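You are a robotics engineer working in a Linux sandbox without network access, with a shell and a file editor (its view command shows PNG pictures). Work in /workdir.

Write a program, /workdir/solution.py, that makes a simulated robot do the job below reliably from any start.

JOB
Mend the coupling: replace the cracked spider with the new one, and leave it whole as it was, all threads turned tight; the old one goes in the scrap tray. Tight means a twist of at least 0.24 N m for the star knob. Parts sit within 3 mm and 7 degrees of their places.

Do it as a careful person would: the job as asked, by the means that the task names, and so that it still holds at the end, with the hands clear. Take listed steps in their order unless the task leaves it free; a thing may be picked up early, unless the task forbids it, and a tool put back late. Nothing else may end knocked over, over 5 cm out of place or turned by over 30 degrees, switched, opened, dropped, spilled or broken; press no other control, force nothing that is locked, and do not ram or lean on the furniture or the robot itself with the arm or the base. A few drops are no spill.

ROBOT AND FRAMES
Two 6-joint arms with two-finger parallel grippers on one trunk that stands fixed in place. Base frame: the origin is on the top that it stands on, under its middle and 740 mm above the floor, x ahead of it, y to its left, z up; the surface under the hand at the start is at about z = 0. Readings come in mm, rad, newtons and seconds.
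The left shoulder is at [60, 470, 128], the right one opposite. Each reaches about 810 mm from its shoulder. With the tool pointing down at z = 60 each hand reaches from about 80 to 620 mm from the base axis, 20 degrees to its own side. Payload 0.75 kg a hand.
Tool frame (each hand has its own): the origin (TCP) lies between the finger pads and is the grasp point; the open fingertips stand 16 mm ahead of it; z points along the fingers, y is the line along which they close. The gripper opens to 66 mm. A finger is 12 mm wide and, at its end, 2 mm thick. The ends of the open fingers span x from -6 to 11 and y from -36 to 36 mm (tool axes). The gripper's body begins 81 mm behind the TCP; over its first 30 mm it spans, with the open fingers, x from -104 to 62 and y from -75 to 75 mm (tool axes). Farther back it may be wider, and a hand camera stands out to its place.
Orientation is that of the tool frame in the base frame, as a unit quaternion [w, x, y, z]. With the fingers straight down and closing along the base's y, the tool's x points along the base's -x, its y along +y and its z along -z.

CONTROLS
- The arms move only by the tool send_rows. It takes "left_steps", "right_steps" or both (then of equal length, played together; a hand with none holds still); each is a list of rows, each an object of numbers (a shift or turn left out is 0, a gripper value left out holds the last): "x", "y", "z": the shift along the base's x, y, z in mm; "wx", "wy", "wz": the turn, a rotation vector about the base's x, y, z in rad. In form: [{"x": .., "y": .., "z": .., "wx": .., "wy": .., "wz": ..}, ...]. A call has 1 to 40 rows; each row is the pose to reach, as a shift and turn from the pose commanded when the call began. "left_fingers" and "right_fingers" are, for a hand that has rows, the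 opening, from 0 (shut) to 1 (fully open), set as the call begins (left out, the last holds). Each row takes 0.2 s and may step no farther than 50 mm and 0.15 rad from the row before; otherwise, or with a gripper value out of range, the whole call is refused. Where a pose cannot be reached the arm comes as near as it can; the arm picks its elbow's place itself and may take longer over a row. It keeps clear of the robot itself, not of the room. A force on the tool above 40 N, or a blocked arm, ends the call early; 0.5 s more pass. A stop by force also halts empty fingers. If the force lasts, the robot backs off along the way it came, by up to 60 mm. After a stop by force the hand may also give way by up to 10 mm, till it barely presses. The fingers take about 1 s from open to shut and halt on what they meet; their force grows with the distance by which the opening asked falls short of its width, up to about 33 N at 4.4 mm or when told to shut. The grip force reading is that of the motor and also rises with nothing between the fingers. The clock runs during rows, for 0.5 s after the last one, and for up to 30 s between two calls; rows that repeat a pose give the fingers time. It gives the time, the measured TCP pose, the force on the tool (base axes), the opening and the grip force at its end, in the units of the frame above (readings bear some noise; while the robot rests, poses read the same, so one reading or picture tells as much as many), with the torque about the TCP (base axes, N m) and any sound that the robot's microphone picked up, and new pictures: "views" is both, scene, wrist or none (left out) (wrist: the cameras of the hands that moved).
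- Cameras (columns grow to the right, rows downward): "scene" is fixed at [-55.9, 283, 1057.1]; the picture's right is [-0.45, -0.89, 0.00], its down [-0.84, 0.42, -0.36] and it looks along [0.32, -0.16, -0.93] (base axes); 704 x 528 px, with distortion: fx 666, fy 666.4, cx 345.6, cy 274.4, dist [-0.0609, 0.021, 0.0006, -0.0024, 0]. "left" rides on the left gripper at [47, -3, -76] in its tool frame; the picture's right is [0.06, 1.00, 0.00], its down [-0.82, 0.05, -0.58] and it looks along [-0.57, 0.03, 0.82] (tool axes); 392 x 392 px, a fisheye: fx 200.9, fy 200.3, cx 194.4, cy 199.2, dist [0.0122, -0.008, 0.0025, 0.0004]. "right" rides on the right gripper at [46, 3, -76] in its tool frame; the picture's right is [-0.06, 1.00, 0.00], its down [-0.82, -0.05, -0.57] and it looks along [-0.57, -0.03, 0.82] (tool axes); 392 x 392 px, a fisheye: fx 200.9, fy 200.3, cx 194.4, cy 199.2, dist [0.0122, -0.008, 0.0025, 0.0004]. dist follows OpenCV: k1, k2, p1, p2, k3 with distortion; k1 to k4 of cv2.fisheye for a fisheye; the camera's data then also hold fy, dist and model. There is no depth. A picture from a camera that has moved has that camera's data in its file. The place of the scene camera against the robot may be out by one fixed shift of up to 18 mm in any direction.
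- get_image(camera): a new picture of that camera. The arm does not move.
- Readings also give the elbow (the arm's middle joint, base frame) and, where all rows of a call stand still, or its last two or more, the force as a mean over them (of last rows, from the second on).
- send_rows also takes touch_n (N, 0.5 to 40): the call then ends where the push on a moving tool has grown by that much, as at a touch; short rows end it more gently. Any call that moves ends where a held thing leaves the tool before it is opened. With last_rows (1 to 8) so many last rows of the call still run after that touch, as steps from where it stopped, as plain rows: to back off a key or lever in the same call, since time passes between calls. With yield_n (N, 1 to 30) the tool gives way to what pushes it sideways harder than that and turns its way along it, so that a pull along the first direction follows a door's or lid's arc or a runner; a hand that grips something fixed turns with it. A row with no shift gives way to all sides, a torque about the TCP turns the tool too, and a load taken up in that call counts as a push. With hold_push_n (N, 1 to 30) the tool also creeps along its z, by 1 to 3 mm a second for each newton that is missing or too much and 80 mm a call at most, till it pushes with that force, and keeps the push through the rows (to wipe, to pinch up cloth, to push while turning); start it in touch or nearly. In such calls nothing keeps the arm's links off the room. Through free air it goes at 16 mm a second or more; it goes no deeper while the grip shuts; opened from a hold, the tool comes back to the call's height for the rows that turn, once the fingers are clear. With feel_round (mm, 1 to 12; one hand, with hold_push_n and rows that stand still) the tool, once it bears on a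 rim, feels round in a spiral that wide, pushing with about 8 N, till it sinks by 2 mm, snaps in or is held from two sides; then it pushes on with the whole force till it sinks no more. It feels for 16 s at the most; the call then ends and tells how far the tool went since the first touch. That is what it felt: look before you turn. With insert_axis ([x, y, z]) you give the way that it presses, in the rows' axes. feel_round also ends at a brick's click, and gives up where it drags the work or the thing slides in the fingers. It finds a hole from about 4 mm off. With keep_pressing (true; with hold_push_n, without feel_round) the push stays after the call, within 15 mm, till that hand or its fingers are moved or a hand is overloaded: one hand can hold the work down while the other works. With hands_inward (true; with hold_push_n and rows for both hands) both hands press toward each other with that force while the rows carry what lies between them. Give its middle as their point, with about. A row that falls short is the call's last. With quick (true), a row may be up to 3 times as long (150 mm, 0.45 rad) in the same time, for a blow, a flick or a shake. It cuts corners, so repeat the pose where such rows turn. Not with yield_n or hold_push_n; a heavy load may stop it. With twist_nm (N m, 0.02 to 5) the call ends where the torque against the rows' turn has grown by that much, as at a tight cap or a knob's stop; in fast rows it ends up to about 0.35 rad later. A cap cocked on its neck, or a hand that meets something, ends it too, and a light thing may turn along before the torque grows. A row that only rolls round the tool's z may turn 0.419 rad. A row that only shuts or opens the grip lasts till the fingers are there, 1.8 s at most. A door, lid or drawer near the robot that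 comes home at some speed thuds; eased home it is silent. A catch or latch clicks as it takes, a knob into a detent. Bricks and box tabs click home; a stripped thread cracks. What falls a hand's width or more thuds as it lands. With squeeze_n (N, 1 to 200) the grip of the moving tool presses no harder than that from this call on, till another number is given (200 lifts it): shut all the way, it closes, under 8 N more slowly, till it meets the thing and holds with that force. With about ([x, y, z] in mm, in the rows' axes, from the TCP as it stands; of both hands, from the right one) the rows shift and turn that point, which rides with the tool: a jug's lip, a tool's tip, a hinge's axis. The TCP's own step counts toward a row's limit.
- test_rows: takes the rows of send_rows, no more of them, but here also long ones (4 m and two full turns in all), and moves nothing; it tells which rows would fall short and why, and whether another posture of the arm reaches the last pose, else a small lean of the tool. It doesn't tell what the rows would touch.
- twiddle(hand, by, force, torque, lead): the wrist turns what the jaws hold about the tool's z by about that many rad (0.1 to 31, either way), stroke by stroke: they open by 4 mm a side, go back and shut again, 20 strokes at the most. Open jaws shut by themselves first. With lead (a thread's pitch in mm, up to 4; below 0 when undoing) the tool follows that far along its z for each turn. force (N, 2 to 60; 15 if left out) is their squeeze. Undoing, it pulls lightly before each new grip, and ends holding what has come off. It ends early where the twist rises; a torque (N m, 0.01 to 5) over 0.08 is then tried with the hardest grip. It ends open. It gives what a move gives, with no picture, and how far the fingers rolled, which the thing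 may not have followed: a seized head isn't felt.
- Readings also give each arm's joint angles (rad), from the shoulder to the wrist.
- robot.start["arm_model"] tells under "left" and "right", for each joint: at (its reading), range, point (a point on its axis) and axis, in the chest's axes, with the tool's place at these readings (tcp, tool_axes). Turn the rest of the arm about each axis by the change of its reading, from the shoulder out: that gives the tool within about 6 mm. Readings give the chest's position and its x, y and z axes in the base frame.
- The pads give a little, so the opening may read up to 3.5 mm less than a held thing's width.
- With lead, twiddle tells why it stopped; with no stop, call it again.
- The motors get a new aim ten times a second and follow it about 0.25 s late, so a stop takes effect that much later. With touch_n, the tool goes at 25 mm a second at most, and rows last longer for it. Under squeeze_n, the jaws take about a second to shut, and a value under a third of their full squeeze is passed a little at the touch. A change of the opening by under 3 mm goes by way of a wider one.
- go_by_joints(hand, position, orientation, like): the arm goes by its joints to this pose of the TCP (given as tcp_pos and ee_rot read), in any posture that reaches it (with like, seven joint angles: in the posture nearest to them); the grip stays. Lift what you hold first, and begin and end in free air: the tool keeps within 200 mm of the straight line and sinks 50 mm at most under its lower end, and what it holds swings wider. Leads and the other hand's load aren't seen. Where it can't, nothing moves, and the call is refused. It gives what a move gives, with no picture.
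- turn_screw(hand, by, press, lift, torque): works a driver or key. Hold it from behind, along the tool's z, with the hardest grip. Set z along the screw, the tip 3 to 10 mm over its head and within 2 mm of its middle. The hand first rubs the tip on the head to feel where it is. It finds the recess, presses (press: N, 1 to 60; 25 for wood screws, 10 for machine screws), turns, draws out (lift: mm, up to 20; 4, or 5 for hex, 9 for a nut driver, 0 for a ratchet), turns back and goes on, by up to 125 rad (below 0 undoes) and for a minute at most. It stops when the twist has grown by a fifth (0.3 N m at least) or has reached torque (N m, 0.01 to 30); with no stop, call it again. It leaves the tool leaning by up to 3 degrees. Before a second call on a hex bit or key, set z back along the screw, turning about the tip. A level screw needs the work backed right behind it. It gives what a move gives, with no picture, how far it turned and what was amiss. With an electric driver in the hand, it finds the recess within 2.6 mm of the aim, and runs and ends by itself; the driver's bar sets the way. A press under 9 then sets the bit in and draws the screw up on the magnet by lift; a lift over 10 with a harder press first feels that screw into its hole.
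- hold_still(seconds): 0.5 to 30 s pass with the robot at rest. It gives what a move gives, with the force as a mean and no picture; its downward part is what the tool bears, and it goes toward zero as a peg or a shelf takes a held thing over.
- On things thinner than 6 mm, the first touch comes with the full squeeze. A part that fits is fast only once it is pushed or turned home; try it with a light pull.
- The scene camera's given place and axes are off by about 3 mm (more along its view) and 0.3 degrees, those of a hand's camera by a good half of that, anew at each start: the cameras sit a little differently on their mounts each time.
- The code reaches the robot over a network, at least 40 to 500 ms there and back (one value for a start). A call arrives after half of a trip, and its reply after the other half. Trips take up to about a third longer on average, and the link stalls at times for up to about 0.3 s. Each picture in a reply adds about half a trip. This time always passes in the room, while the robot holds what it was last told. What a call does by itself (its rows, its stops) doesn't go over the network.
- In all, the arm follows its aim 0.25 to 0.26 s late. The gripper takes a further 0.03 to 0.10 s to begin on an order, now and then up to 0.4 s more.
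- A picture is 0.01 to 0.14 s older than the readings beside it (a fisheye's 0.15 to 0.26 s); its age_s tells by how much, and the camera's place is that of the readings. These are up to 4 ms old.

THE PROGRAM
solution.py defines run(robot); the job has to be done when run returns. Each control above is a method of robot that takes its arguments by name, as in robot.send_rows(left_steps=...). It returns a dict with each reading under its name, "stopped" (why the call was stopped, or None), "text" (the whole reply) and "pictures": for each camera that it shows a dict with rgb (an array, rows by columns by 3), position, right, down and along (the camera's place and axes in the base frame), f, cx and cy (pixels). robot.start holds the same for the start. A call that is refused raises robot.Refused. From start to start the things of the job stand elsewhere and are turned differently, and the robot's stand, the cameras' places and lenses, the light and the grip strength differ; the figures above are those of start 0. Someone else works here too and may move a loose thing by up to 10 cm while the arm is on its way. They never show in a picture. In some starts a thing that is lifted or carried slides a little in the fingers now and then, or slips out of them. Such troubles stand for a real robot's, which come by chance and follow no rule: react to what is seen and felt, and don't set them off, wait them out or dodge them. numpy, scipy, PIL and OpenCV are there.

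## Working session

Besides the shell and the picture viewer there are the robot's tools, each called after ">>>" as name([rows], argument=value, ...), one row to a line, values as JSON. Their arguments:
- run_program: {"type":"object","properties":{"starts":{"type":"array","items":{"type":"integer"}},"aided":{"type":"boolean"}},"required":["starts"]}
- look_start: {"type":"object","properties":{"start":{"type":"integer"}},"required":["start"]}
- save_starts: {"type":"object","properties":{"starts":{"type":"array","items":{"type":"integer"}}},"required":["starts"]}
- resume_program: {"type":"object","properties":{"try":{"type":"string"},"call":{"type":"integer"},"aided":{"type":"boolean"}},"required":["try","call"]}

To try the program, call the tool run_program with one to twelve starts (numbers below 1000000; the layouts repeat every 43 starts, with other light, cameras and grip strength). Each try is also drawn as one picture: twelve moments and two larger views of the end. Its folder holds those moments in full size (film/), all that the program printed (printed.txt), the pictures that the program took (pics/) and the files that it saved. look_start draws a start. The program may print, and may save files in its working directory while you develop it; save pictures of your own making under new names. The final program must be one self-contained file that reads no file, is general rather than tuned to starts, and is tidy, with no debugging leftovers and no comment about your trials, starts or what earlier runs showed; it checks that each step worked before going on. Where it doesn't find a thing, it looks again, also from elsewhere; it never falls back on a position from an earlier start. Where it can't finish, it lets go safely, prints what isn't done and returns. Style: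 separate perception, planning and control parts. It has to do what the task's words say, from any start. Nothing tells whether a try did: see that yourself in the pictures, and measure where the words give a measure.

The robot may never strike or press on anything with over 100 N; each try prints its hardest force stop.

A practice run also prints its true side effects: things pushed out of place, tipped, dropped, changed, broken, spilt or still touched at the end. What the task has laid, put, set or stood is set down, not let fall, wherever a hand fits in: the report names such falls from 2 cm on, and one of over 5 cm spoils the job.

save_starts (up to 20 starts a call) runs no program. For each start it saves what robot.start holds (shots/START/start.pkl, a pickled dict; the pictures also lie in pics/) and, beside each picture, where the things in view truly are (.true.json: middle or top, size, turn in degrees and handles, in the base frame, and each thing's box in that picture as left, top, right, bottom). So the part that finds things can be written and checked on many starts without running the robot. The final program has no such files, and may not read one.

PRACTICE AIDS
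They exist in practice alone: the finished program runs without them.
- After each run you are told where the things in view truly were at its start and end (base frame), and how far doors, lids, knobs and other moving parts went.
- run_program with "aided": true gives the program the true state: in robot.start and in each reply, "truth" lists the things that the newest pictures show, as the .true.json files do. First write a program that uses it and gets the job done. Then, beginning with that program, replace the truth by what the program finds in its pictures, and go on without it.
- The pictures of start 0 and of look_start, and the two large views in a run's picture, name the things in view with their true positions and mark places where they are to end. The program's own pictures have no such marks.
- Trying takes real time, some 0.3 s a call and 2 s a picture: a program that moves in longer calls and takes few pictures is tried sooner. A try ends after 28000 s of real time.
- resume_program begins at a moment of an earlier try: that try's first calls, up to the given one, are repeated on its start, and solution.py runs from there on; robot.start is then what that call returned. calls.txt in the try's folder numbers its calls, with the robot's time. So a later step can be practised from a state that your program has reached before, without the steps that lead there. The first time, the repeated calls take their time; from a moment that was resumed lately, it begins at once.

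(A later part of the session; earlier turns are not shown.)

```bash
cd /workdir && cat src/f_bench.py
```

```text
# ======================================================================================
# Perception, part 4: what is known of the bench, and where the hands truly are.
# ======================================================================================

SEATED, LOOSE, HELD, LOST = "seated", "loose", "held", "lost"
LEVEL, CEILING = 10.0, 300.0


class Part(Body):
    def __init__(self, name, kind, at=(0, 0)):
        super().__init__(kind.solids)
        self.name, self.kind, self.at, self.state = name, kind, at, LOST
        self.standing, self.kinds, self.reached_at = kind, [kind, *FALLEN.get(kind, ())], []

    @property
    def position(self):
        return self.pose[:3, 3]

    @property
    def middle(self):
        return apply(self.pose, self.solids[0].centre)

    def lay(self, kind, T):
        self.kind, self.solids, self.pose, self.state = kind, kind.solids, T, LOOSE

    def seen_at(self, T):
        """Take up a measured pose, as the one of its like turns that is nearest to the last."""
        extra = yaw_of(inverse(self.pose) @ T)
        self.pose = T @ spun(wrap(extra, self.kind.symmetry) - extra)


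class Calibration:
    """Learns, from sights of the fixture, how far one arm's tool truly is from where it is read."""

    SPREAD = np.r_[[1.3 * DEG] * 6, [0.5 * DEG] * 12, 6, 6, 2, 1, 1, 1]
    LOCAL = np.array([0.6, 0.6, 0.8, 0.12 * DEG, 0.12 * DEG, 0.12 * DEG])
    NOISE = np.array([0.1, 0.1, 0.2, 0.05 * DEG, 0.05 * DEG, 0.05 * DEG])
    NEAR = np.array([0.2, 0.25, 0.3, 0.3, 0.4, 0.7, 12.0])   # in each joint's angle, and in sights gone by

    def __init__(self, kinematics):
        self.kinematics, self.sights = kinematics, 0
        self.places, self.features = np.zeros((0, 7)), np.zeros((0, len(self.SPREAD)))
        self.errors, self.noises, self.gain = np.zeros(0), [], np.zeros((0, 0))

    def _features(self, joints):
        T, J = self.kinematics.forward(joints)
        shifts = np.vstack([np.c_[np.eye(3), T[:3, :3]], np.zeros((3, 6))])
        return np.c_[J, J * np.sin(joints), J * np.cos(joints), shifts] * self.SPREAD

    def _link(self, places, features):
        apart = (places[:, None] - self.places) / self.NEAR
        nearness = np.exp(-0.5 * np.sum(apart[..., :6] ** 2, -1) - np.abs(apart[..., 6]))
        return features @ self.features.T + np.kron(nearness, np.diag(self.LOCAL ** 2))

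    def add(self, joints, error, information):
        self.sights += 1
        noise = 4 * np.linalg.inv(information + np.diag(1 / np.square([30, 30, 30, 0.3, 0.3, 0.3])))
        self.noises = self.noises[-49:] + [noise + np.diag(self.NOISE ** 2)]
        self.places = np.vstack([self.places[-49:], np.r_[joints, self.sights]])
        self.features = np.vstack([self.features[-49 * 6:], self._features(joints)])
        self.errors = np.r_[self.errors[-49 * 6:], error]
        self.gain = np.linalg.inv(self._link(self.places, self.features) + linalg.block_diag(*self.noises))

    def predict(self, joints):
        """The tool's expected error, as a nudge, and the covariance of that."""
        features = self._features(joints)
        link = self._link(np.r_[joints, self.sights][None], features)
        weights = link @ self.gain
        return weights @ self.errors, features @ features.T + np.diag(self.LOCAL ** 2) - weights @ link.T

    def frame_effect(self, pivot):
        """What the errors gain where the fixture is thought to be shifted along x or y, or turned about the pivot."""
        tools = [self.kinematics.forward(place[:6])[0][:3, 3] for place in self.places]
        effects = [np.c_[np.eye(6)[:, :2], np.r_[np.cross(UP, tool - pivot), UP]] for tool in tools]
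        return np.vstack([np.zeros((0, 3)), *effects])


def best_frame(fixture_pose, calibrations):
    """The fixture's pose that leaves the arms the likeliest errors. The calibrations are changed to suit."""
    effects = [calibration.frame_effect(fixture_pose[:3, 3]) for calibration in calibrations]
    information = np.diag([1e-3, 1e-3, 100]) + sum(H.T @ own.gain @ H for H, own in zip(effects, calibrations))
    pull = sum(H.T @ own.gain @ own.errors for H, own in zip(effects, calibrations))
    x, y, yaw = change = -np.linalg.solve(information, pull)
    for H, own in zip(effects, calibrations):
        own.errors = own.errors + H @ change
    return nudged(fixture_pose, np.array([x, y, 0, 0, 0, yaw]))


class Ground:
    """For each cell of the bench, a height above which pictures have shown it to be empty."""

    def __init__(self):
        self.grid = bench_grid(CELL)
        self.height = np.full(self.grid.shape[:2], CEILING)
        self.plain = np.zeros(self.height.shape, bool)   # where nothing stood but the things of the job

    def carve(self, view):
        mat = cv2.erode(colour_mask(view, MAT).astype(np.uint8), np.ones((3, 3), np.uint8)).astype(bool) & view.open
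        for z in (0.0, 20.0, 40.0, 70.0, 110.0, 160.0):
            cells = np.nonzero(self.height > z)
            points = np.c_[self.grid[cells], np.full(len(cells[0]), z)]
            empty = view.picks(mat, view.project(points)) & (unit(points - view.eye)[:, 2] < -0.45)
            self.height[cells] = np.where(empty, z, self.height[cells])
        self.plain |= self.height == 0

    def shrouded(self, eye, rays):
        """Whether each ray passes where something may stand that does not belong to the job."""
        levels = np.arange(0, 160, 10.0)
        cells = cell_of(eye + rays[:, None] * ((levels - eye[2]) / np.minimum(rays[:, 2:], -0.05))[..., None])
        return (~self.plain[cells] & (self.height[cells] > levels)).any(-1)

    def block(self, points, height=50.0):
        for point in points:
            near = norm(self.grid - point[:2]) < 15
            self.height[near] = np.maximum(self.height[near], height)


def assembly():
    """The solids of the whole coupling as it stands mended."""
    places = [(BRIDGE, (0, 0)), (HUB, (0, 0))] + [(KNOB, at) for at in POSTS]
    return FIXTURE + [solid.moved(upright([*at, kind.seat_height])) for kind, at in places for solid in kind.solids]


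def sight_fixture(views):
    """The fixture's pose, from all the views that show its bridge, or None."""
    found = []
    for view in views:
        for _, place in likely_places(view, BRIDGE, BRIDGE.seat_height, count=2):
            fit = fit_body([view], Body(assembly(), levelled(place, 0)), [25, 25, 12, 0.04, 0.04, 0.15],
                           reaches=(10, 8, 6, 4, 3, 2, 2), search=12)
            TRACE('fixture', fit.count, fit.support, fit.pose[:3, 3], yaw_of(fit.pose) / DEG)
            if fit.count > 100 and fit.support > 0.5:
                found.append(fit.pose)
    if not found:
        return None
    yaw = np.angle(sum(np.exp(2j * yaw_of(T)) for T in found)) / 2
    return upright([*np.median([T[:2, 3] for T in found], 0), 0], yaw % np.pi - np.pi)


class Bench:
    """The fixture, the parts and the free ground. The fixture's pose, once sighted, defines the frame."""

    def __init__(self):
        self.fixture, self.ground, self.whole = Body(FIXTURE), Ground(), True
        self.knobs = [Part(f"{side} star knob", KNOB, at) for side, at in zip(("left", "right"), POSTS)]
        self.bridge, self.hub = Part("bridge", BRIDGE), Part("upper hub", HUB)
        self.old_spider, self.new_spider = Part("cracked spider", OLD_SPIDER), Part("new spider", NEW_SPIDER)
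        self.tray = Part("scrap tray", TRAY)
        self.parts = [*self.knobs, self.bridge, self.hub, self.old_spider, self.new_spider, self.tray]

    def set_frame(self, fixture_pose):
        self.fixture.pose = fixture_pose
        for part in (*self.knobs, self.bridge, self.hub, self.old_spider):
            part.pose, part.state = self.seat(part), SEATED

    def seat(self, part):
        return self.fixture.pose @ pose([*part.at, part.kind.seat_height])

    def bodies(self, but=()):
        known = [self.fixture] + [part for part in self.parts if part.state != LOST]
        return [body for body in known if body not in but]

    def neighbours(self, part, places, gap):
        """The loose parts yet to be fitted that are within `gap` of the part at one of these places, nearest first."""
        things = [thing for thing in self.parts
                  if thing.state == LOOSE and thing not in (part, self.old_spider, self.tray)]
        outlines = [apply(thing.pose, part_points(thing.kind))[:, :2] for thing in things]
        gaps = [norm(np.array(places)[:, None, :2] - outline).min() - part.kind.radius for outline in outlines]
        return [things[k] for k in np.argsort(gaps) if gaps[k] < gap]

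    def register(self, view, pivot, covariance):
        """Fit the fixture in a view whose pose is uncertain. Returns the move that puts the view right, and
        the fit, or None where too little of the fixture shows."""
        solids = assembly() if self.whole else FIXTURE
        others = [part for part in self.parts if part.state != LOST and not (self.whole and part.state == SEATED)]
        unsure = np.sqrt(np.trace(covariance[:3, :3]) + 200 ** 2 * np.trace(covariance[3:, 3:]))
        reaches, search = ((8, 6, 4, 3, 2, 2), min(3 * unsure, 24)) if unsure > 3.5 else ((4, 3, 2, 2), 0)
        fit = fit_body([view], Body(solids, self.fixture.pose), 4 * covariance, others, reaches, search, pivot)
        TRACE('register', fit.count, fit.support, unsure, difference(self.fixture.pose @ inverse(fit.pose) @ pose(pivot), pose(pivot)) / [1, 1, 1, DEG, DEG, DEG])
        if fit.count < 60 or fit.support < 0.45:
            return None
        return self.fixture.pose @ inverse(fit.pose), fit

    def match(self, view, part, guess, spread, search=0, support=0.5):
        if part.kind is HUB:   # it looks the same however it is turned
            guess, spread = guess @ spun(yaw_of(part.pose) - yaw_of(guess)), [*spread[:5], 1e-4]
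        reaches = (6, 4, 3, 2, 2) if search else (4, 3, 2, 2)
        fit = fit_body([view], Body(part.solids, guess), spread, self.bodies([part]), reaches, search)
        TRACE('match', part.name, fit.count, fit.support, fit.pose[:3, 3], yaw_of(fit.pose) / DEG, tilt_of(fit.pose) / DEG)
        return fit if fit.count >= 20 and fit.support >= support else None

    def candidates(self, view, part):
        """Fits of a loose part, each with its merit, wherever the view shows its colour and shape."""
        taken = [other for other in self.parts
                 if other is not part and other.state in (SEATED, LOOSE) and other.kind is part.kind]
        for score, place in likely_places(view, part.kind):
            if score > 0.45 and all(norm(place[:2, 3] - other.position[:2]) > 25 for other in taken):
                fit = self.match(view, part, place, [8, 8, 3, DEG, DEG, 15 * DEG], search=6)
                if fit:
                    yield score * fit.support * fit.count ** 0.3, fit

    def track(self, view, part):
        """Measure a part near where it was last seen or, if it is loose and fits poorly there, anywhere in the view.
        Returns the fit, or None."""
        support = 0.27 if part.kind.fallen else 0.38
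        fit = self.match(view, part, part.pose, [6, 6, 2, DEG, DEG, 10 * DEG], search=8, support=support)
        if part.state == LOOSE and not part.kind.fallen and (fit is None or fit.support < 0.72):
            better = [(merit, rival) for merit, rival in self.candidates(view, part)
                      if fit is None or rival.support > fit.support + 0.1 and rival.count > fit.count]
            fit = max(better, key=itemgetter(0), default=(0, fit))[1]
        if fit:
            part.seen_at(fit.pose)
        return fit

    def measure_grip(self, view, part, tool, grip, fresh):
        """A held part's pose in the tool frame: as it was, unless the view shows that it has slid or swung."""
        axes = linalg.block_diag(tool[:3, :3], tool[:3, :3])

        def fitted(spread, swing=(0, 0, 0), **options):
            body = Body(part.solids, tool @ pose(rotation=turn(swing)) @ grip)
            covariance = axes @ np.diag(np.square(spread)) @ axes.T
            return fit_body([view], body, covariance, self.bodies([part]), pivot=tool[:3, 3], **options)

        fit = firm = fitted([0.15, 0.15, 0.15, 0.004, 0.004, 0.004], reaches=(3, 2, 2))
        slid = fitted([2.0, 0.4, 2.5, 0.01 if fresh else 0.004, 0.006, 0.03], search=9)
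        swung = partial(fitted, [2.5, 0.4, 2.5, 0.02, 0.08, 0.03], search=9)
        for rival, lead in ((slid, 1.0 if fresh else 1.15), (swung(), 1.35)):
            fit = rival if rival.count > lead * fit.count else fit
        if fit.support < 0.4:
            rivals = [swung((0, *swing)) for swing in itertools.product((-0.25, 0, 0.25), (-0.15, 0, 0.15))]
            fit = max([fit, *(rival for rival in rivals if rival.support > 0.55)], key=attrgetter("count"))
        part.pose = fit.pose
        TRACE('grip', part.name, firm.count, fit.count, fit.support, (inverse(tool) @ fit.pose)[:3, 3], (inverse(tool) @ fit.pose)[:2, 2] / DEG, tool_yaw(inverse(fit.pose) @ tool) / DEG)
        return inverse(tool) @ fit.pose

    def search(self, views, part):
        """Look for a part that stands anywhere on the bench."""
        found = [candidate for view in views for candidate in self.candidates(view, part)]
        if found:
            part.lay(part.kind, max(found, key=itemgetter(0))[1].pose)
        return bool(found)

    def search_seat(self, view, part):
        """Look for a part in, or just over, its seat."""
        for rise in np.array([0, 0.5, 1]) * part.kind.entry:
            guess = shifted(self.seat(part), UP * rise)
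            fit = self.match(view, part, guess, [2, 2, 5, 0.1, 0.1, 0.2], search=6, support=0.6)
            if fit:
                part.pose, part.state = fit.pose, SEATED
                return True
        return False

    def shows(self, view, part):
        """Whether the view has the part's colour at the bits of it that nothing hides."""
        points = apply(part.pose, part_points(part.kind))
        pixels, reach = view.project(points), points - view.eye
        bare = view.sees(pixels) & (cast(view.eye, unit(reach), self.bodies())[0] > norm(reach) - 1)
        to_colour = ndimage.distance_transform_edt(~colour_mask(view, part.kind.colour))
        TRACE('shows', part.name, bare.sum(), np.sum(view.picks(to_colour, pixels[bare]) < 2.5))
        return np.sum(view.picks(to_colour, pixels[bare]) < 2.5) >= 0.25 * bare.sum()

    def without_known(self, view, but=(), lowest=0.0):
        """The view, less all the known solids that stand higher than `lowest`."""
        rest = copy.copy(view)
        rest.open = view.open.copy()
        for body in self.bodies(but):
            for solid in (solid for solid in body.solids if solid.z1 > lowest):
                rest.hide(apply(body.pose, solid.corners()))
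        return rest

    def blobs(self, view, part):
        """Places at which something of the part's colour and size seems to have come to lie, the likeliest first."""
        places = likely_places(self.without_known(view, [part], 8.0), part.standing, count=6)
        return [place for score, place in places if score > 0.4 and self.ground.plain[cell_of(place[:3, 3])]]

    def votes(self, views, part, points, slack):
        """For each point, the views that show the part's colour within `slack` of it, where the mat or the fixture's
        plate should show, less three times those that show another colour."""
        votes = np.zeros(len(points))
        for view in views:
            pixels, reach = view.project(points), points - view.eye
            distance, behind = cast(view.eye, unit(reach), self.bodies([part]))
            to_colour = ndimage.distance_transform_edt(~colour_mask(view, part.kind.colour))
            off = view.picks(to_colour, pixels) * norm(reach) / view.focal[0]
            telling = np.isin(behind, (MAT, BLUE)) & ~self.ground.shrouded(view.eye, unit(reach))
            votes += (view.sees(pixels) & (distance > norm(reach))) * np.where(off < slack, telling, -3)
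        return votes

    def lump(self, views, part, around):
        """The points of the largest piece of space near `around` in which two views or more show the part's colour."""
        if part.standing not in PROPPED:
            return np.zeros((0, 3))
        across = np.arange(-120, 121, 5.0)
        axes = around[0] + across, around[1] + across, np.arange(3, 170, 5.0)
        points = np.stack(np.meshgrid(*axes, indexing="ij"), -1)
        votes = self.votes(views, part, points.reshape(-1, 3), 1.5).reshape(points.shape[:3])
        labels = ndimage.label((votes > 1) & self.ground.plain[cell_of(points)])[0]
        sizes = np.bincount(labels[labels > 0], minlength=2)
        return points[(labels == sizes.argmax()) & (sizes.max() > 120)]

    def strays(self, views, part, last):
        """Where the part's middle may be: in blobs that a second view bears out, or in a lump near its last place."""
        middles = np.array([place[:3, 3] + part.standing.solids[0].centre
                            for view in views[-4:] for place in self.blobs(view, part)])
        found = list(middles[self.votes(views[-4:], part, middles, 7.0) > 1]) if len(middles) else []
        lump = self.lump(views, part, last) if 3 <= len(views) <= 5 else ()
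        return found + ([lump.mean(0)] if len(lump) else [])

    def fits_at_rest(self, views, part):
        """Fits of the part in each way in which it can lie on the mat, near the place where it is thought to be."""
        near = [[place[:3, 3] for place in self.blobs(view, part)
                 if norm(place[:2, 3] - part.middle[:2]) < 30 + part.kind.radius] for view in views]
        if not any(near):
            return
        at = np.median([places[0] for places in near if places], 0)
        step = (10 if part.standing is BRIDGE else 30) * DEG
        for kind in part.kinds:
            for yaw in yaw_of(part.pose) + np.arange(0, kind.symmetry - 0.01, step):
                body, spread = Body(kind.solids, upright(at, yaw) @ kind.rest), [9, 9, 3, DEG, DEG, 15 * DEG]
                yield kind, fit_body(views, body, spread, self.bodies([part]), search=12, pivot=at)

    def fits_propped(self, views, part):
        """Fits of the part, at any height and slant, from the poses that fill its lump best."""
        lump, starts = self.lump(views, part, part.middle), []
        if len(lump) == 0:
            return
        nearest, middle = spatial.cKDTree(lump), lump.mean(0)
        for kind in PROPPED[part.standing]:
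            centred = shifted(kind.rest, -apply(kind.rest, kind.solids[0].centre))
            poses = np.array([upright(middle, yaw) @ centred for yaw in np.arange(0, kind.symmetry - 0.01, 12 * DEG)])
            misses = nearest.query(spread_out(poses, part_points(kind)))[0]
            starts += [(miss, kind, T) for miss, T in zip(np.square(misses).mean(1), poses)]
        for _, kind, T in sorted(starts, key=itemgetter(0))[:24]:
            # The hub looks the same however it is turned about its axis.
            spread = [8 * DEG, 8 * DEG, 1e-4] if part.standing is HUB else [20 * DEG, 6 * DEG, 6 * DEG]
            covariance = linalg.block_diag(64 * np.eye(3), T[:3, :3] @ np.diag(np.square(spread)) @ T[:3, :3].T)
            body = Body(kind.solids, T)
            yield kind, fit_body(views, body, covariance, self.bodies([part]), (8, 6, 4, 3, 2, 2), 10, middle)

    def identify(self, views, part):
        """Tell how the part lies, from close views of its place. Returns whether they show it there."""
        def rated(fits, liking):
            """The best few, each fitted to one view at a time, since the views' poses differ a little."""
            for kind, fit in sorted(fits, key=lambda trial: -trial[1].merit)[:6]:
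                body, others = Body(kind.solids, fit.pose), self.bodies([part])
                singles = [fit_body([view], body, [2, 2, 1.5, DEG, DEG, DEG], others, (4, 3, 2, 2)) for view in views]
                if sum(single.count for single in singles) >= 45:
                    merit = sum(single.merit for single in singles) * liking * (0.9 if kind.fallen else 1)
                    yield merit, fit.pose, singles

        trials = [*rated(self.fits_at_rest(views, part), 1.0), *rated(self.fits_propped(views, part), 0.8)]
        merit, T, singles = max(trials, key=itemgetter(0), default=(0, None, None))
        TRACE('identify', part.name, len(views), round(merit), [f.count for f in singles or ()])
        if merit <= 0:
            return False
        kind = min([*part.kinds, *PROPPED.get(part.standing, ())],
                   key=lambda kind: tilt_of(T @ inverse(kind.rest)) - 10 * DEG * (kind in part.kinds))
        if kind is HUB:
            T = upright(T[:3, 3], jaws_turn(views, [single.pose[:3, 3] for single in singles]))
        part.lay(kind, T)
        TRACE('lies', part.name, part.middle, tilt_of(part.pose) / DEG, yaw_of(part.pose @ inverse(kind.rest)) / DEG, 'rest', tilt_of(kind.rest) / DEG)
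        return True

    def unexpected(self, view, kind, T):
        """Points under a part of this kind at the pose T where the view shows the edges of something on the mat."""
        under = self.ground.grid[ndimage.binary_dilation(shadow(Body(kind.solids, T).corners()), iterations=2)]
        points = np.c_[under, np.zeros(len(under))]
        light = tones(cv2.GaussianBlur(view.rgb, (0, 0), 1.0))[..., 2]
        edges = ndimage.maximum_filter(light, 7) - ndimage.minimum_filter(light, 7) > 0.2
        bare = ndimage.binary_erosion(self.without_known(view).open, iterations=4)
        odd = view.picks(bare & edges & ~colour_mask(view, MAT), view.project(points))
        return points[odd] if odd.sum() > 5 else points[:0]
```

```bash
cd /workdir && cat src/g_plan.py
```

```text
# ======================================================================================
# Planning: reach, clearance, grips, places to set things down and the ways between them.
# ======================================================================================

FULL_OPENING = 66.0
ROLL_LIMIT, BEND_LIMIT = 160 * DEG, 122 * DEG
HOVER = 45.0
MARGIN = 14.0   # that a way keeps round things
SAG = 9.0       # by which the tool may trail below a rising way
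CAMERA_AT = (47.0, 0.0, -76.0)
TRUNK_RADIUS = 32.0
# The share of its lean that the tool keeps over either end of a way, and how fast that fades.
LEAN_FADES = ((1.0, 1), (0.75, 3))
LEANS = np.array([0, -12, 12, -20, 20, -28, 28, -35, 35, -42, 42]) * DEG


class Failure(Exception):
    """A step could not be done."""


class Kinematics:
    def __init__(self, model, chest):
        moving = [k for k, axis in enumerate(model["axis"]) if norm(np.array(axis)) > 0.5]
        self.moving, self.rest = moving, np.array(model["at"])[moving]
        self.points = apply(chest, np.array(model["point"])[moving])
        self.axes = unit(np.array(model["axis"])[moving]) @ chest[:3, :3].T
        self.tool = chest @ pose(model["tcp"], Rotation.from_matrix(np.array(model["tool_axes"]).T).as_matrix())
        self.shoulder, elbow, wrist = self.points[[1, 2, 4]]
        links = np.diff([self.shoulder, elbow, wrist, self.tool[:3, 3]], axis=0)
        self.upper_arm, self.forearm, self.hand_length = norm(links)
        self.span = self.upper_arm + self.forearm

    def forward(self, joints):
        """The tool's pose and the Jacobian of its nudge."""
        T, points, axes = np.eye(4), [], []
        for point, axis, rotation in zip(self.points, self.axes, turn(self.axes * (joints - self.rest)[:, None])):
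            points.append(apply(T, point))
            axes.append(T[:3, :3] @ axis)
            T = T @ pose(point - rotation @ point, rotation)
        T = T @ self.tool
        return T, np.vstack([np.cross(axes, T[:3, 3] - np.array(points)).T, np.array(axes).T])

    def solve(self, T, joints):
        """The joint angles for a pose, in the posture that `joints` is in."""
        joints, scale = joints.copy(), np.array([1, 1, 1, 200, 200, 200])
        for _ in range(40):
            now, J = self.forward(joints)
            miss, J = difference(T, now) * scale, J * scale[:, None]
            step = np.linalg.solve(J.T @ J + 4 * np.eye(6), J.T @ miss)
            joints += step * min(1, 0.4 / max(np.abs(step).max(), 1e-9))
            if norm(miss) < 0.02:
                break
        return wrap(joints)

    def azimuth(self, position):
        return np.arctan2(position[..., 1] - self.shoulder[1], position[..., 0] - self.shoulder[0])

    def roll(self, T):
        """The wrist's turn from its middle position, for a tool that points down."""
        return wrap(np.arctan2(-T[..., 0, 1], T[..., 1, 1]) - self.azimuth(T[..., :3, 3]))

    def wrist(self, T, rise=0.0):
        """Where the wrist is, from the shoulder, with the tool at this pose raised by `rise`."""
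        return T[..., :3, 3] + UP * rise - self.hand_length * T[..., :3, 2] - self.shoulder

    def wrist_angles(self, T, rise=0.0):
        """For a tool that leans: by how much the wrist is bent too far or too little (below zero: neither),
        and its turn."""
        wrist = self.wrist(T, rise)
        length = norm(wrist)[..., None]
        cosine = (length ** 2 + self.forearm ** 2 - self.upper_arm ** 2) / (2 * length * self.forearm)
        slope = np.arcsin(wrist[..., 2:] / length) - np.arccos(np.clip(cosine, -1, 1))
        outward = unit(wrist * [1, 1, 0])
        x, y, z = np.einsum("...i,...ij->j...", outward * np.cos(slope) + UP * np.sin(slope), T[..., :3, :3])
        downward = np.sum((outward * np.sin(slope) - UP * np.cos(slope)) * T[..., :3, 2], -1)
        return np.maximum(np.arctan2(np.hypot(x, y), z) - BEND_LIMIT, 0.3 - downward), np.arctan2(-y, -x)

    def spare_reach(self, T, rise=0.0):
        """How much farther the arm could stretch, or fold, at this pose raised by `rise`."""
        wrist = self.wrist(T, rise)
        return np.minimum(self.span - norm(wrist), norm(wrist[..., :2]) - 170)

    def within_reach(self, T):
        wrist = self.wrist(T)
        return shifted(T, -unit(wrist) * max(norm(wrist) - self.span + 1.5, 0))


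def hand_points(opening):
    """Points, in the tool frame, on the fingers and on the gripper's body."""
    sections = [(16, -2.5, 7.5, 2), (0, -8, 11, 9), (-15, -13, 15, 16), (-31, -19, 20, 23), (-52, -29, 30, 30)]
    fingers = [(x, sign * (opening / 2 + y), z) for z, back, front, thick in sections
               for x in (back, front) for y in (0, thick) for sign in (-1, 1)]
    body = itertools.product(np.linspace(-104, 62, 10), np.linspace(-75, 75, 9), [-81])
    rim = itertools.product(np.linspace(-104, 62, 4), np.linspace(-75, 75, 4), [-150])
    wrist = itertools.product((-55, 55), (-55, 55), [-235])
    return np.array([*fingers, *body, *rim, *wrist])


def grip_on(kind, yaw=0.0, lean=0.0, offset=0.0):
    """The tool's pose in the frame of a part that it holds. A lean swings it about the ends of the pads."""
    pads = tool_pose((0, 0, kind.grip_height - 10 + 5 * abs(lean)), yaw, lean)
    return pose((offset, 0, 0)) @ inverse(kind.rest) @ pads @ pose((0, 0, -10))


def all_grips(kind):
    return [grip_on(kind, *way) for way in itertools.product(kind.grip_yaws, LEANS, kind.offsets)]


def squared(part):
    """The part's pose with just the tilt of its rest, about its middle."""
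    stand, half = part.pose @ inverse(part.kind.rest), UP * part.kind.depth / 2
    return upright(apply(stand, half) - half, yaw_of(stand)) @ part.kind.rest


def rests_for(part, hold, worst):
    """The rests (kind, pose), from upright to `worst`, into which a hand that holds the part so can lay it."""
    body = hand_points(0)[hand_points(0)[:, 2] < -60]
    for kind in part.kinds:
        spins = [kind.rest @ spun(angle) for angle in np.arange(0, 2 * np.pi - 0.01, part.standing.symmetry)]
        rest = min(spins, key=lambda T: (T @ hold)[2, 2])
        if tilt_of(rest @ hold) > 126 * DEG and apply(rest @ hold, body)[:, 2].min() > 8:
            yield kind, rest
        if kind is worst:
            return


def raising_grips(part, kind):
    """The grips with which a part can be brought from this fallen rest into a better one."""
    return [hold for hold in all_grips(kind) if any(better is not kind for better, _ in rests_for(part, hold, kind))]


class Obstacles:
    """The heights of everything on the bench, but for some parts or solids. Pictures do not show the free room
    over a thing's foot: `slope` is how steeply unknown things are taken to rise from there."""

    def __init__(self, bench, but=(), slope=np.inf):
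        self.height = bench.ground.height.astype(np.float32)
        known = [body for body in bench.bodies() if getattr(body, "state", SEATED) != HELD]
        for body in known:
            self.height[ndimage.binary_dilation(shadow(body.corners()), iterations=3)] = 0
        self.height[~ndimage.binary_opening(self.height > 0, np.ones((2, 2)))] = 0
        inward = np.maximum(ndimage.distance_transform_edt(self.height > 0), 1) * CELL
        self.height = np.minimum(self.height, 20 + slope * inward)
        solids = [(body, solid) for body in known if body not in but for solid in body.solids if solid not in but]
        for body, solid in solids:
            corners = apply(body.pose, solid.corners())
            loops = [apply(body.pose, np.c_[loop, np.full(len(loop), solid.z1)])[:, :2]
                     for loop in (solid.outline, *solid.holes)]
            cells = shadow(corners) if tilt_of(body.pose) > 20 * DEG else cover(loops)
            self.height = np.maximum(self.height, cells * corners[:, 2].max())
        self.height[[0, -1]] = self.height[:, [0, -1]] = CEILING
        beside_trunk = norm(bench.ground.grid) > TRUNK_RADIUS
        free = [beside_trunk & (self.height <= max(z - 3, 0)) for z in np.arange(0, CEILING + 2 * LEVEL, LEVEL)]
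        distances = [cv2.distanceTransform(level.astype(np.uint8), cv2.DIST_L2, 5) for level in free]
        self.distance = np.array(distances).clip(0, 50) * CELL

    def clearance(self, poses, points):
        """At each pose, the least level distance from any of the points to something as high as it."""
        points = spread_out(poses, points)
        level = np.clip(points[..., 2] // LEVEL, 0, len(self.distance) - 1).astype(int)
        return self.distance[(level, *cell_of(points))].min(-1)

    def rise_needed(self, poses, points, margin):
        """How far each pose must be raised for the points to pass over everything within the margin."""
        size = 2 * int(margin / CELL) + 1
        height = cv2.dilate(self.height.astype(np.float32), cv2.getStructuringElement(cv2.MORPH_ELLIPSE, (size, size)))
        points = spread_out(poses, points)
        return (height[cell_of(points)] + margin - points[..., 2]).max(-1)


def grip_costs(kinematics, obstacles, tools, opening):
    """How awkward each of these poses is for the open hand; inf where it cannot be taken."""
    clearance, spare = obstacles.clearance(tools, hand_points(opening)), kinematics.spare_reach(tools, HOVER + 15)
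    strain, roll = kinematics.wrist_angles(tools, HOVER + 15)
    roll = np.maximum(np.abs(roll), np.abs(kinematics.roll(tools)))
    cost = 6 * np.exp(-clearance / 7) + 4 * np.exp(-spare / 15) + 0.15 * roll ** 2
    return np.where((clearance > 0) & (spare > -6) & (roll < ROLL_LIMIT) & (strain < 0), cost, np.inf)


def plan_grip(bench, kinematics, part, holds):
    """The best of these grips on a part that rests on the bench: its cost, and the tool's pose in the part's frame.
    One that has been tried at this place before is less liked."""
    tools = squared(part) @ np.array(holds)
    costs = np.min([grip_costs(kinematics, Obstacles(bench, [part], slope), tools, open_for(part.kind)) + penalty
                    for slope, penalty in ((np.inf, 0), (2.0, 6))], 0)
    costs += 2 * np.arccos(np.clip(-tools[:, 2, 2], -1, 1)) + (norm(tools[:, :2, 3] - part.middle[:2]) / 35) ** 2
    costs += [2 * sum(alike(tool, tried, 10, 15 * DEG) for tried in part.reached_at) for tool in tools]
    return costs.min(), holds[costs.argmin()]


def open_for(kind):
    return min(kind.grip_width + 20, FULL_OPENING)


def plan_spot(bench, part, grip, kind, rest, giver, taker, other, wanted):
    """A free place at which the arm `giver`, holding the part by `grip`, can lay it in this rest, and `taker` can
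    pick it up again by one of the `wanted` grips. Ground that the `other` arm reaches too is kept for handing over."""
    obstacles = Obstacles(bench, [part])
    spots = np.array([pose([*xy, 0]) for xy in bench_grid(14.0).reshape(-1, 2) if xy[0] > 20])
    spots = spots[obstacles.clearance(spots, np.zeros((1, 3))) > min(kind.radius, 28) + 8]
    above = spots @ grip_on(part.standing)
    spots = spots[(giver.spare_reach(above, HOVER + 15) > 3) & (taker.spare_reach(above, HOVER + 15) > 3)]
    poses = (spots[:, None] @ np.array([spun(yaw) @ rest for yaw in np.arange(12) * 30 * DEG])).reshape(-1, 4, 4)
    if len(poses) == 0:
        return None
    room = obstacles.clearance(poses, part_points(kind))
    tools = poses @ inverse(grip)
    cost = grip_costs(giver, obstacles, tools, open_for(kind)) + np.where(room > 8, 8 * np.exp(-room / 16), np.inf)
    cost += norm(poses[:, :2, 3] - bench.fixture.pose[:2, 3]) / 200 + carry_costs(bench, part, poses[:, :2, 3])
    if taker is giver:
        cost += 1.5 * np.clip(other.spare_reach(tools, HOVER) / 60 + 1, 0, 1)
    if wanted:
        usable = np.isfinite(cost)
        lying = poses[usable] @ inverse(rest) @ kind.rest
        cost[usable] += np.min([grip_costs(taker, obstacles, lying @ hold, open_for(kind)) for hold in wanted], 0)
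    TRACE('spot', part.name, round(tilt_of(rest) / DEG), cost.min(), poses[cost.argmin(), :2, 3], room[cost.argmin()], giver.roll(tools[cost.argmin()]) / DEG)
    return poses[cost.argmin()] if np.isfinite(cost.min()) else None


def carry_costs(bench, part, goals):
    """The cost of carrying the part straight to each goal, for the loose things that it would pass over."""
    ways, cost = goals - part.position[:2], np.zeros(len(goals))
    for thing in (thing for thing in bench.parts if thing.state == LOOSE):
        offset = thing.position[:2] - part.position[:2]
        nearest = ways * np.clip(ways @ offset / np.maximum(norm(ways), 1) ** 2, 0, 1)[:, None]
        cost += 1.5 * np.exp(-np.maximum(norm(nearest - offset) - thing.kind.radius - part.kind.radius, 0) / 25)
    return cost


def plan_looks(bench, kinematics, point, offsets, blinds=()):
    """Poses from which the hand's camera sees a point from up to three sides, and none of the `blinds` hides it.
    Each has the first of these offsets (back from the point, height) that can be taken."""
    obstacles, hand, looks = Obstacles(bench), hand_points(FULL_OPENING), []
    for side in (-110, 0, 110):
        for (back, z), swing in itertools.product(offsets, (0, -30, 30)):
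            yaw = kinematics.azimuth(point) + (side + swing) * DEG
            tool = tool_pose([*(point[:2] - heading(yaw) * back), z], yaw)
            eye = apply(tool, CAMERA_AT)
            if (kinematics.spare_reach(tool, 20.0) > 0 and abs(kinematics.roll(tool)) < ROLL_LIMIT
                    and tool[0, 3] > 0 and obstacles.clearance(tool, hand) > 12
                    and obstacles.rise_needed(tool, hand, MARGIN) < 0
                    and cast(eye, unit(point - eye)[None], blinds)[0][0] > norm(point - eye)):
                looks.append(tool)
                break
    return looks


def slant_offsets(part):
    """Offsets for close looks at a part, all with the fingers higher than it can stand."""
    lowest = 35 + max(1.2 * part.standing.radius, *(solid.z1 for solid in part.standing.solids))
    raised = max(part.middle[2] - 30, 0)
    return [(share * (lowest + rise + 12), raised + lowest + rise)
            for rise, share in ((0, 0.9), (35, 0.9), (0, 1.5), (70, 0.7), (120, 0.5))]


def plan_drop(bench, part, grip, kinematics):
    """A place in the tray at which this arm can set the part down, or None."""
    obstacles = Obstacles(bench, [part, TRAY_FLOOR])
    ways = itertools.product((-16, -8, 0, 8, 16), (-6, 0, 6), np.arange(36) * 10 * DEG)
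    poses = levelled(bench.tray.pose, TRAY_FLOOR.z1) @ np.array([upright((x, y, 0), yaw) for x, y, yaw in ways])
    room = obstacles.clearance(poses, part_points(part.kind))
    cost = grip_costs(kinematics, obstacles, poses @ inverse(grip), FULL_OPENING) + 8 * np.exp(-room / 8)
    cost += norm(poses[:, :2, 3] - bench.tray.position[:2]) / 100
    TRACE('drop', cost.min(), poses[cost.argmin(), :2, 3], room[cost.argmin()])
    return poses[cost.argmin()] if np.isfinite(cost.min()) else None


def way_through(kinematics, start, via, goal, swing, kept, haste):
    """Poses along two straight legs, with the wrist turning evenly and the tool's lean fading toward the middle."""
    first, last = start[:3, 3], goal[:3, 3]
    length = norm(via - first) + norm(last - via)
    shares = np.linspace(0, 1, 2 + int(max(length / 20, swing / 0.12, 5 * haste - 5)))
    places = np.array([np.interp(shares, (0, 0.5, 1), column) for column in zip(first, via, last)]).T
    yaws = kinematics.azimuth(places) + np.interp(shares, (0, 1), (kinematics.roll(start), kinematics.roll(goal)))
    tilts = turn(np.clip(kept - haste * np.c_[shares, 1 - shares], 0, 1) @ [lean_of(start), lean_of(goal)])
    return length, np.array([tool_pose(*step) @ pose(rotation=tilt) for *step, tilt in zip(places, yaws, tilts)])


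def raise_way(kinematics, obstacles, poses, points):
    """Raise the poses into one arch over all obstacles, as far as the arm reaches. Returns by how much it falls short."""
    heights, wrists = poses[:, 2, 3].copy(), kinematics.wrist(poses)
    needed = ndimage.maximum_filter1d(heights + np.maximum(obstacles.rise_needed(poses, points, MARGIN) + SAG, 0), 2)
    needed = np.minimum(np.maximum.accumulate(needed), np.maximum.accumulate(needed[::-1])[::-1])
    headroom = np.sqrt(np.maximum((kinematics.span - 3) ** 2 - norm(wrists[:, :2]) ** 2, 0)) - wrists[:, 2]
    poses[:, 2, 3] = np.minimum(needed, heights + np.maximum(headroom, 0))
    return (np.maximum(needed - poses[:, 2, 3], 0).mean() + np.maximum(-kinematics.spare_reach(poses), 0).max()
            + 100 * max(kinematics.wrist_angles(poses)[0].max(), 0)
            + np.maximum(4 - obstacles.clearance(poses, points), 0).max())


def plan_route(kinematics, obstacles, start, goal, points):
    """Poses from start to goal that keep the points clear of everything, and are no higher than they must be."""
    first, last = start[:3, 3], goal[:3, 3]
    swing = abs(kinematics.roll(goal) - kinematics.roll(start))
    swing += abs(wrap(kinematics.azimuth(last) - kinematics.azimuth(first)))
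    detours = [np.zeros(3)]
    if norm(last - first) > 60 or swing > 1:
        detours += [np.r_[heading(angle) * length, 0] for length in (60, 130) for angle in np.arange(8) * 45 * DEG]
    fades = LEAN_FADES if max(norm(lean_of(start)), norm(lean_of(goal))) > 0.2 else LEAN_FADES[:1]
    ways = []
    for detour, (kept, haste) in itertools.product(detours, fades):
        length, poses = way_through(kinematics, start, (first + last) / 2 + detour, goal, swing, kept, haste)
        short = raise_way(kinematics, obstacles, poses, points)
        ways.append((length + 1.5 * poses[:, 2, 3].max() + 200 * short + 10 * haste, poses))
    TRACE('route', first, last, len(min(ways, key=itemgetter(0))[1]), min(ways, key=itemgetter(0))[1][:, 2, 3].max(), raise_way(kinematics, obstacles, min(ways, key=itemgetter(0))[1].copy(), points))
    return [*min(ways, key=itemgetter(0))[1], goal]
```

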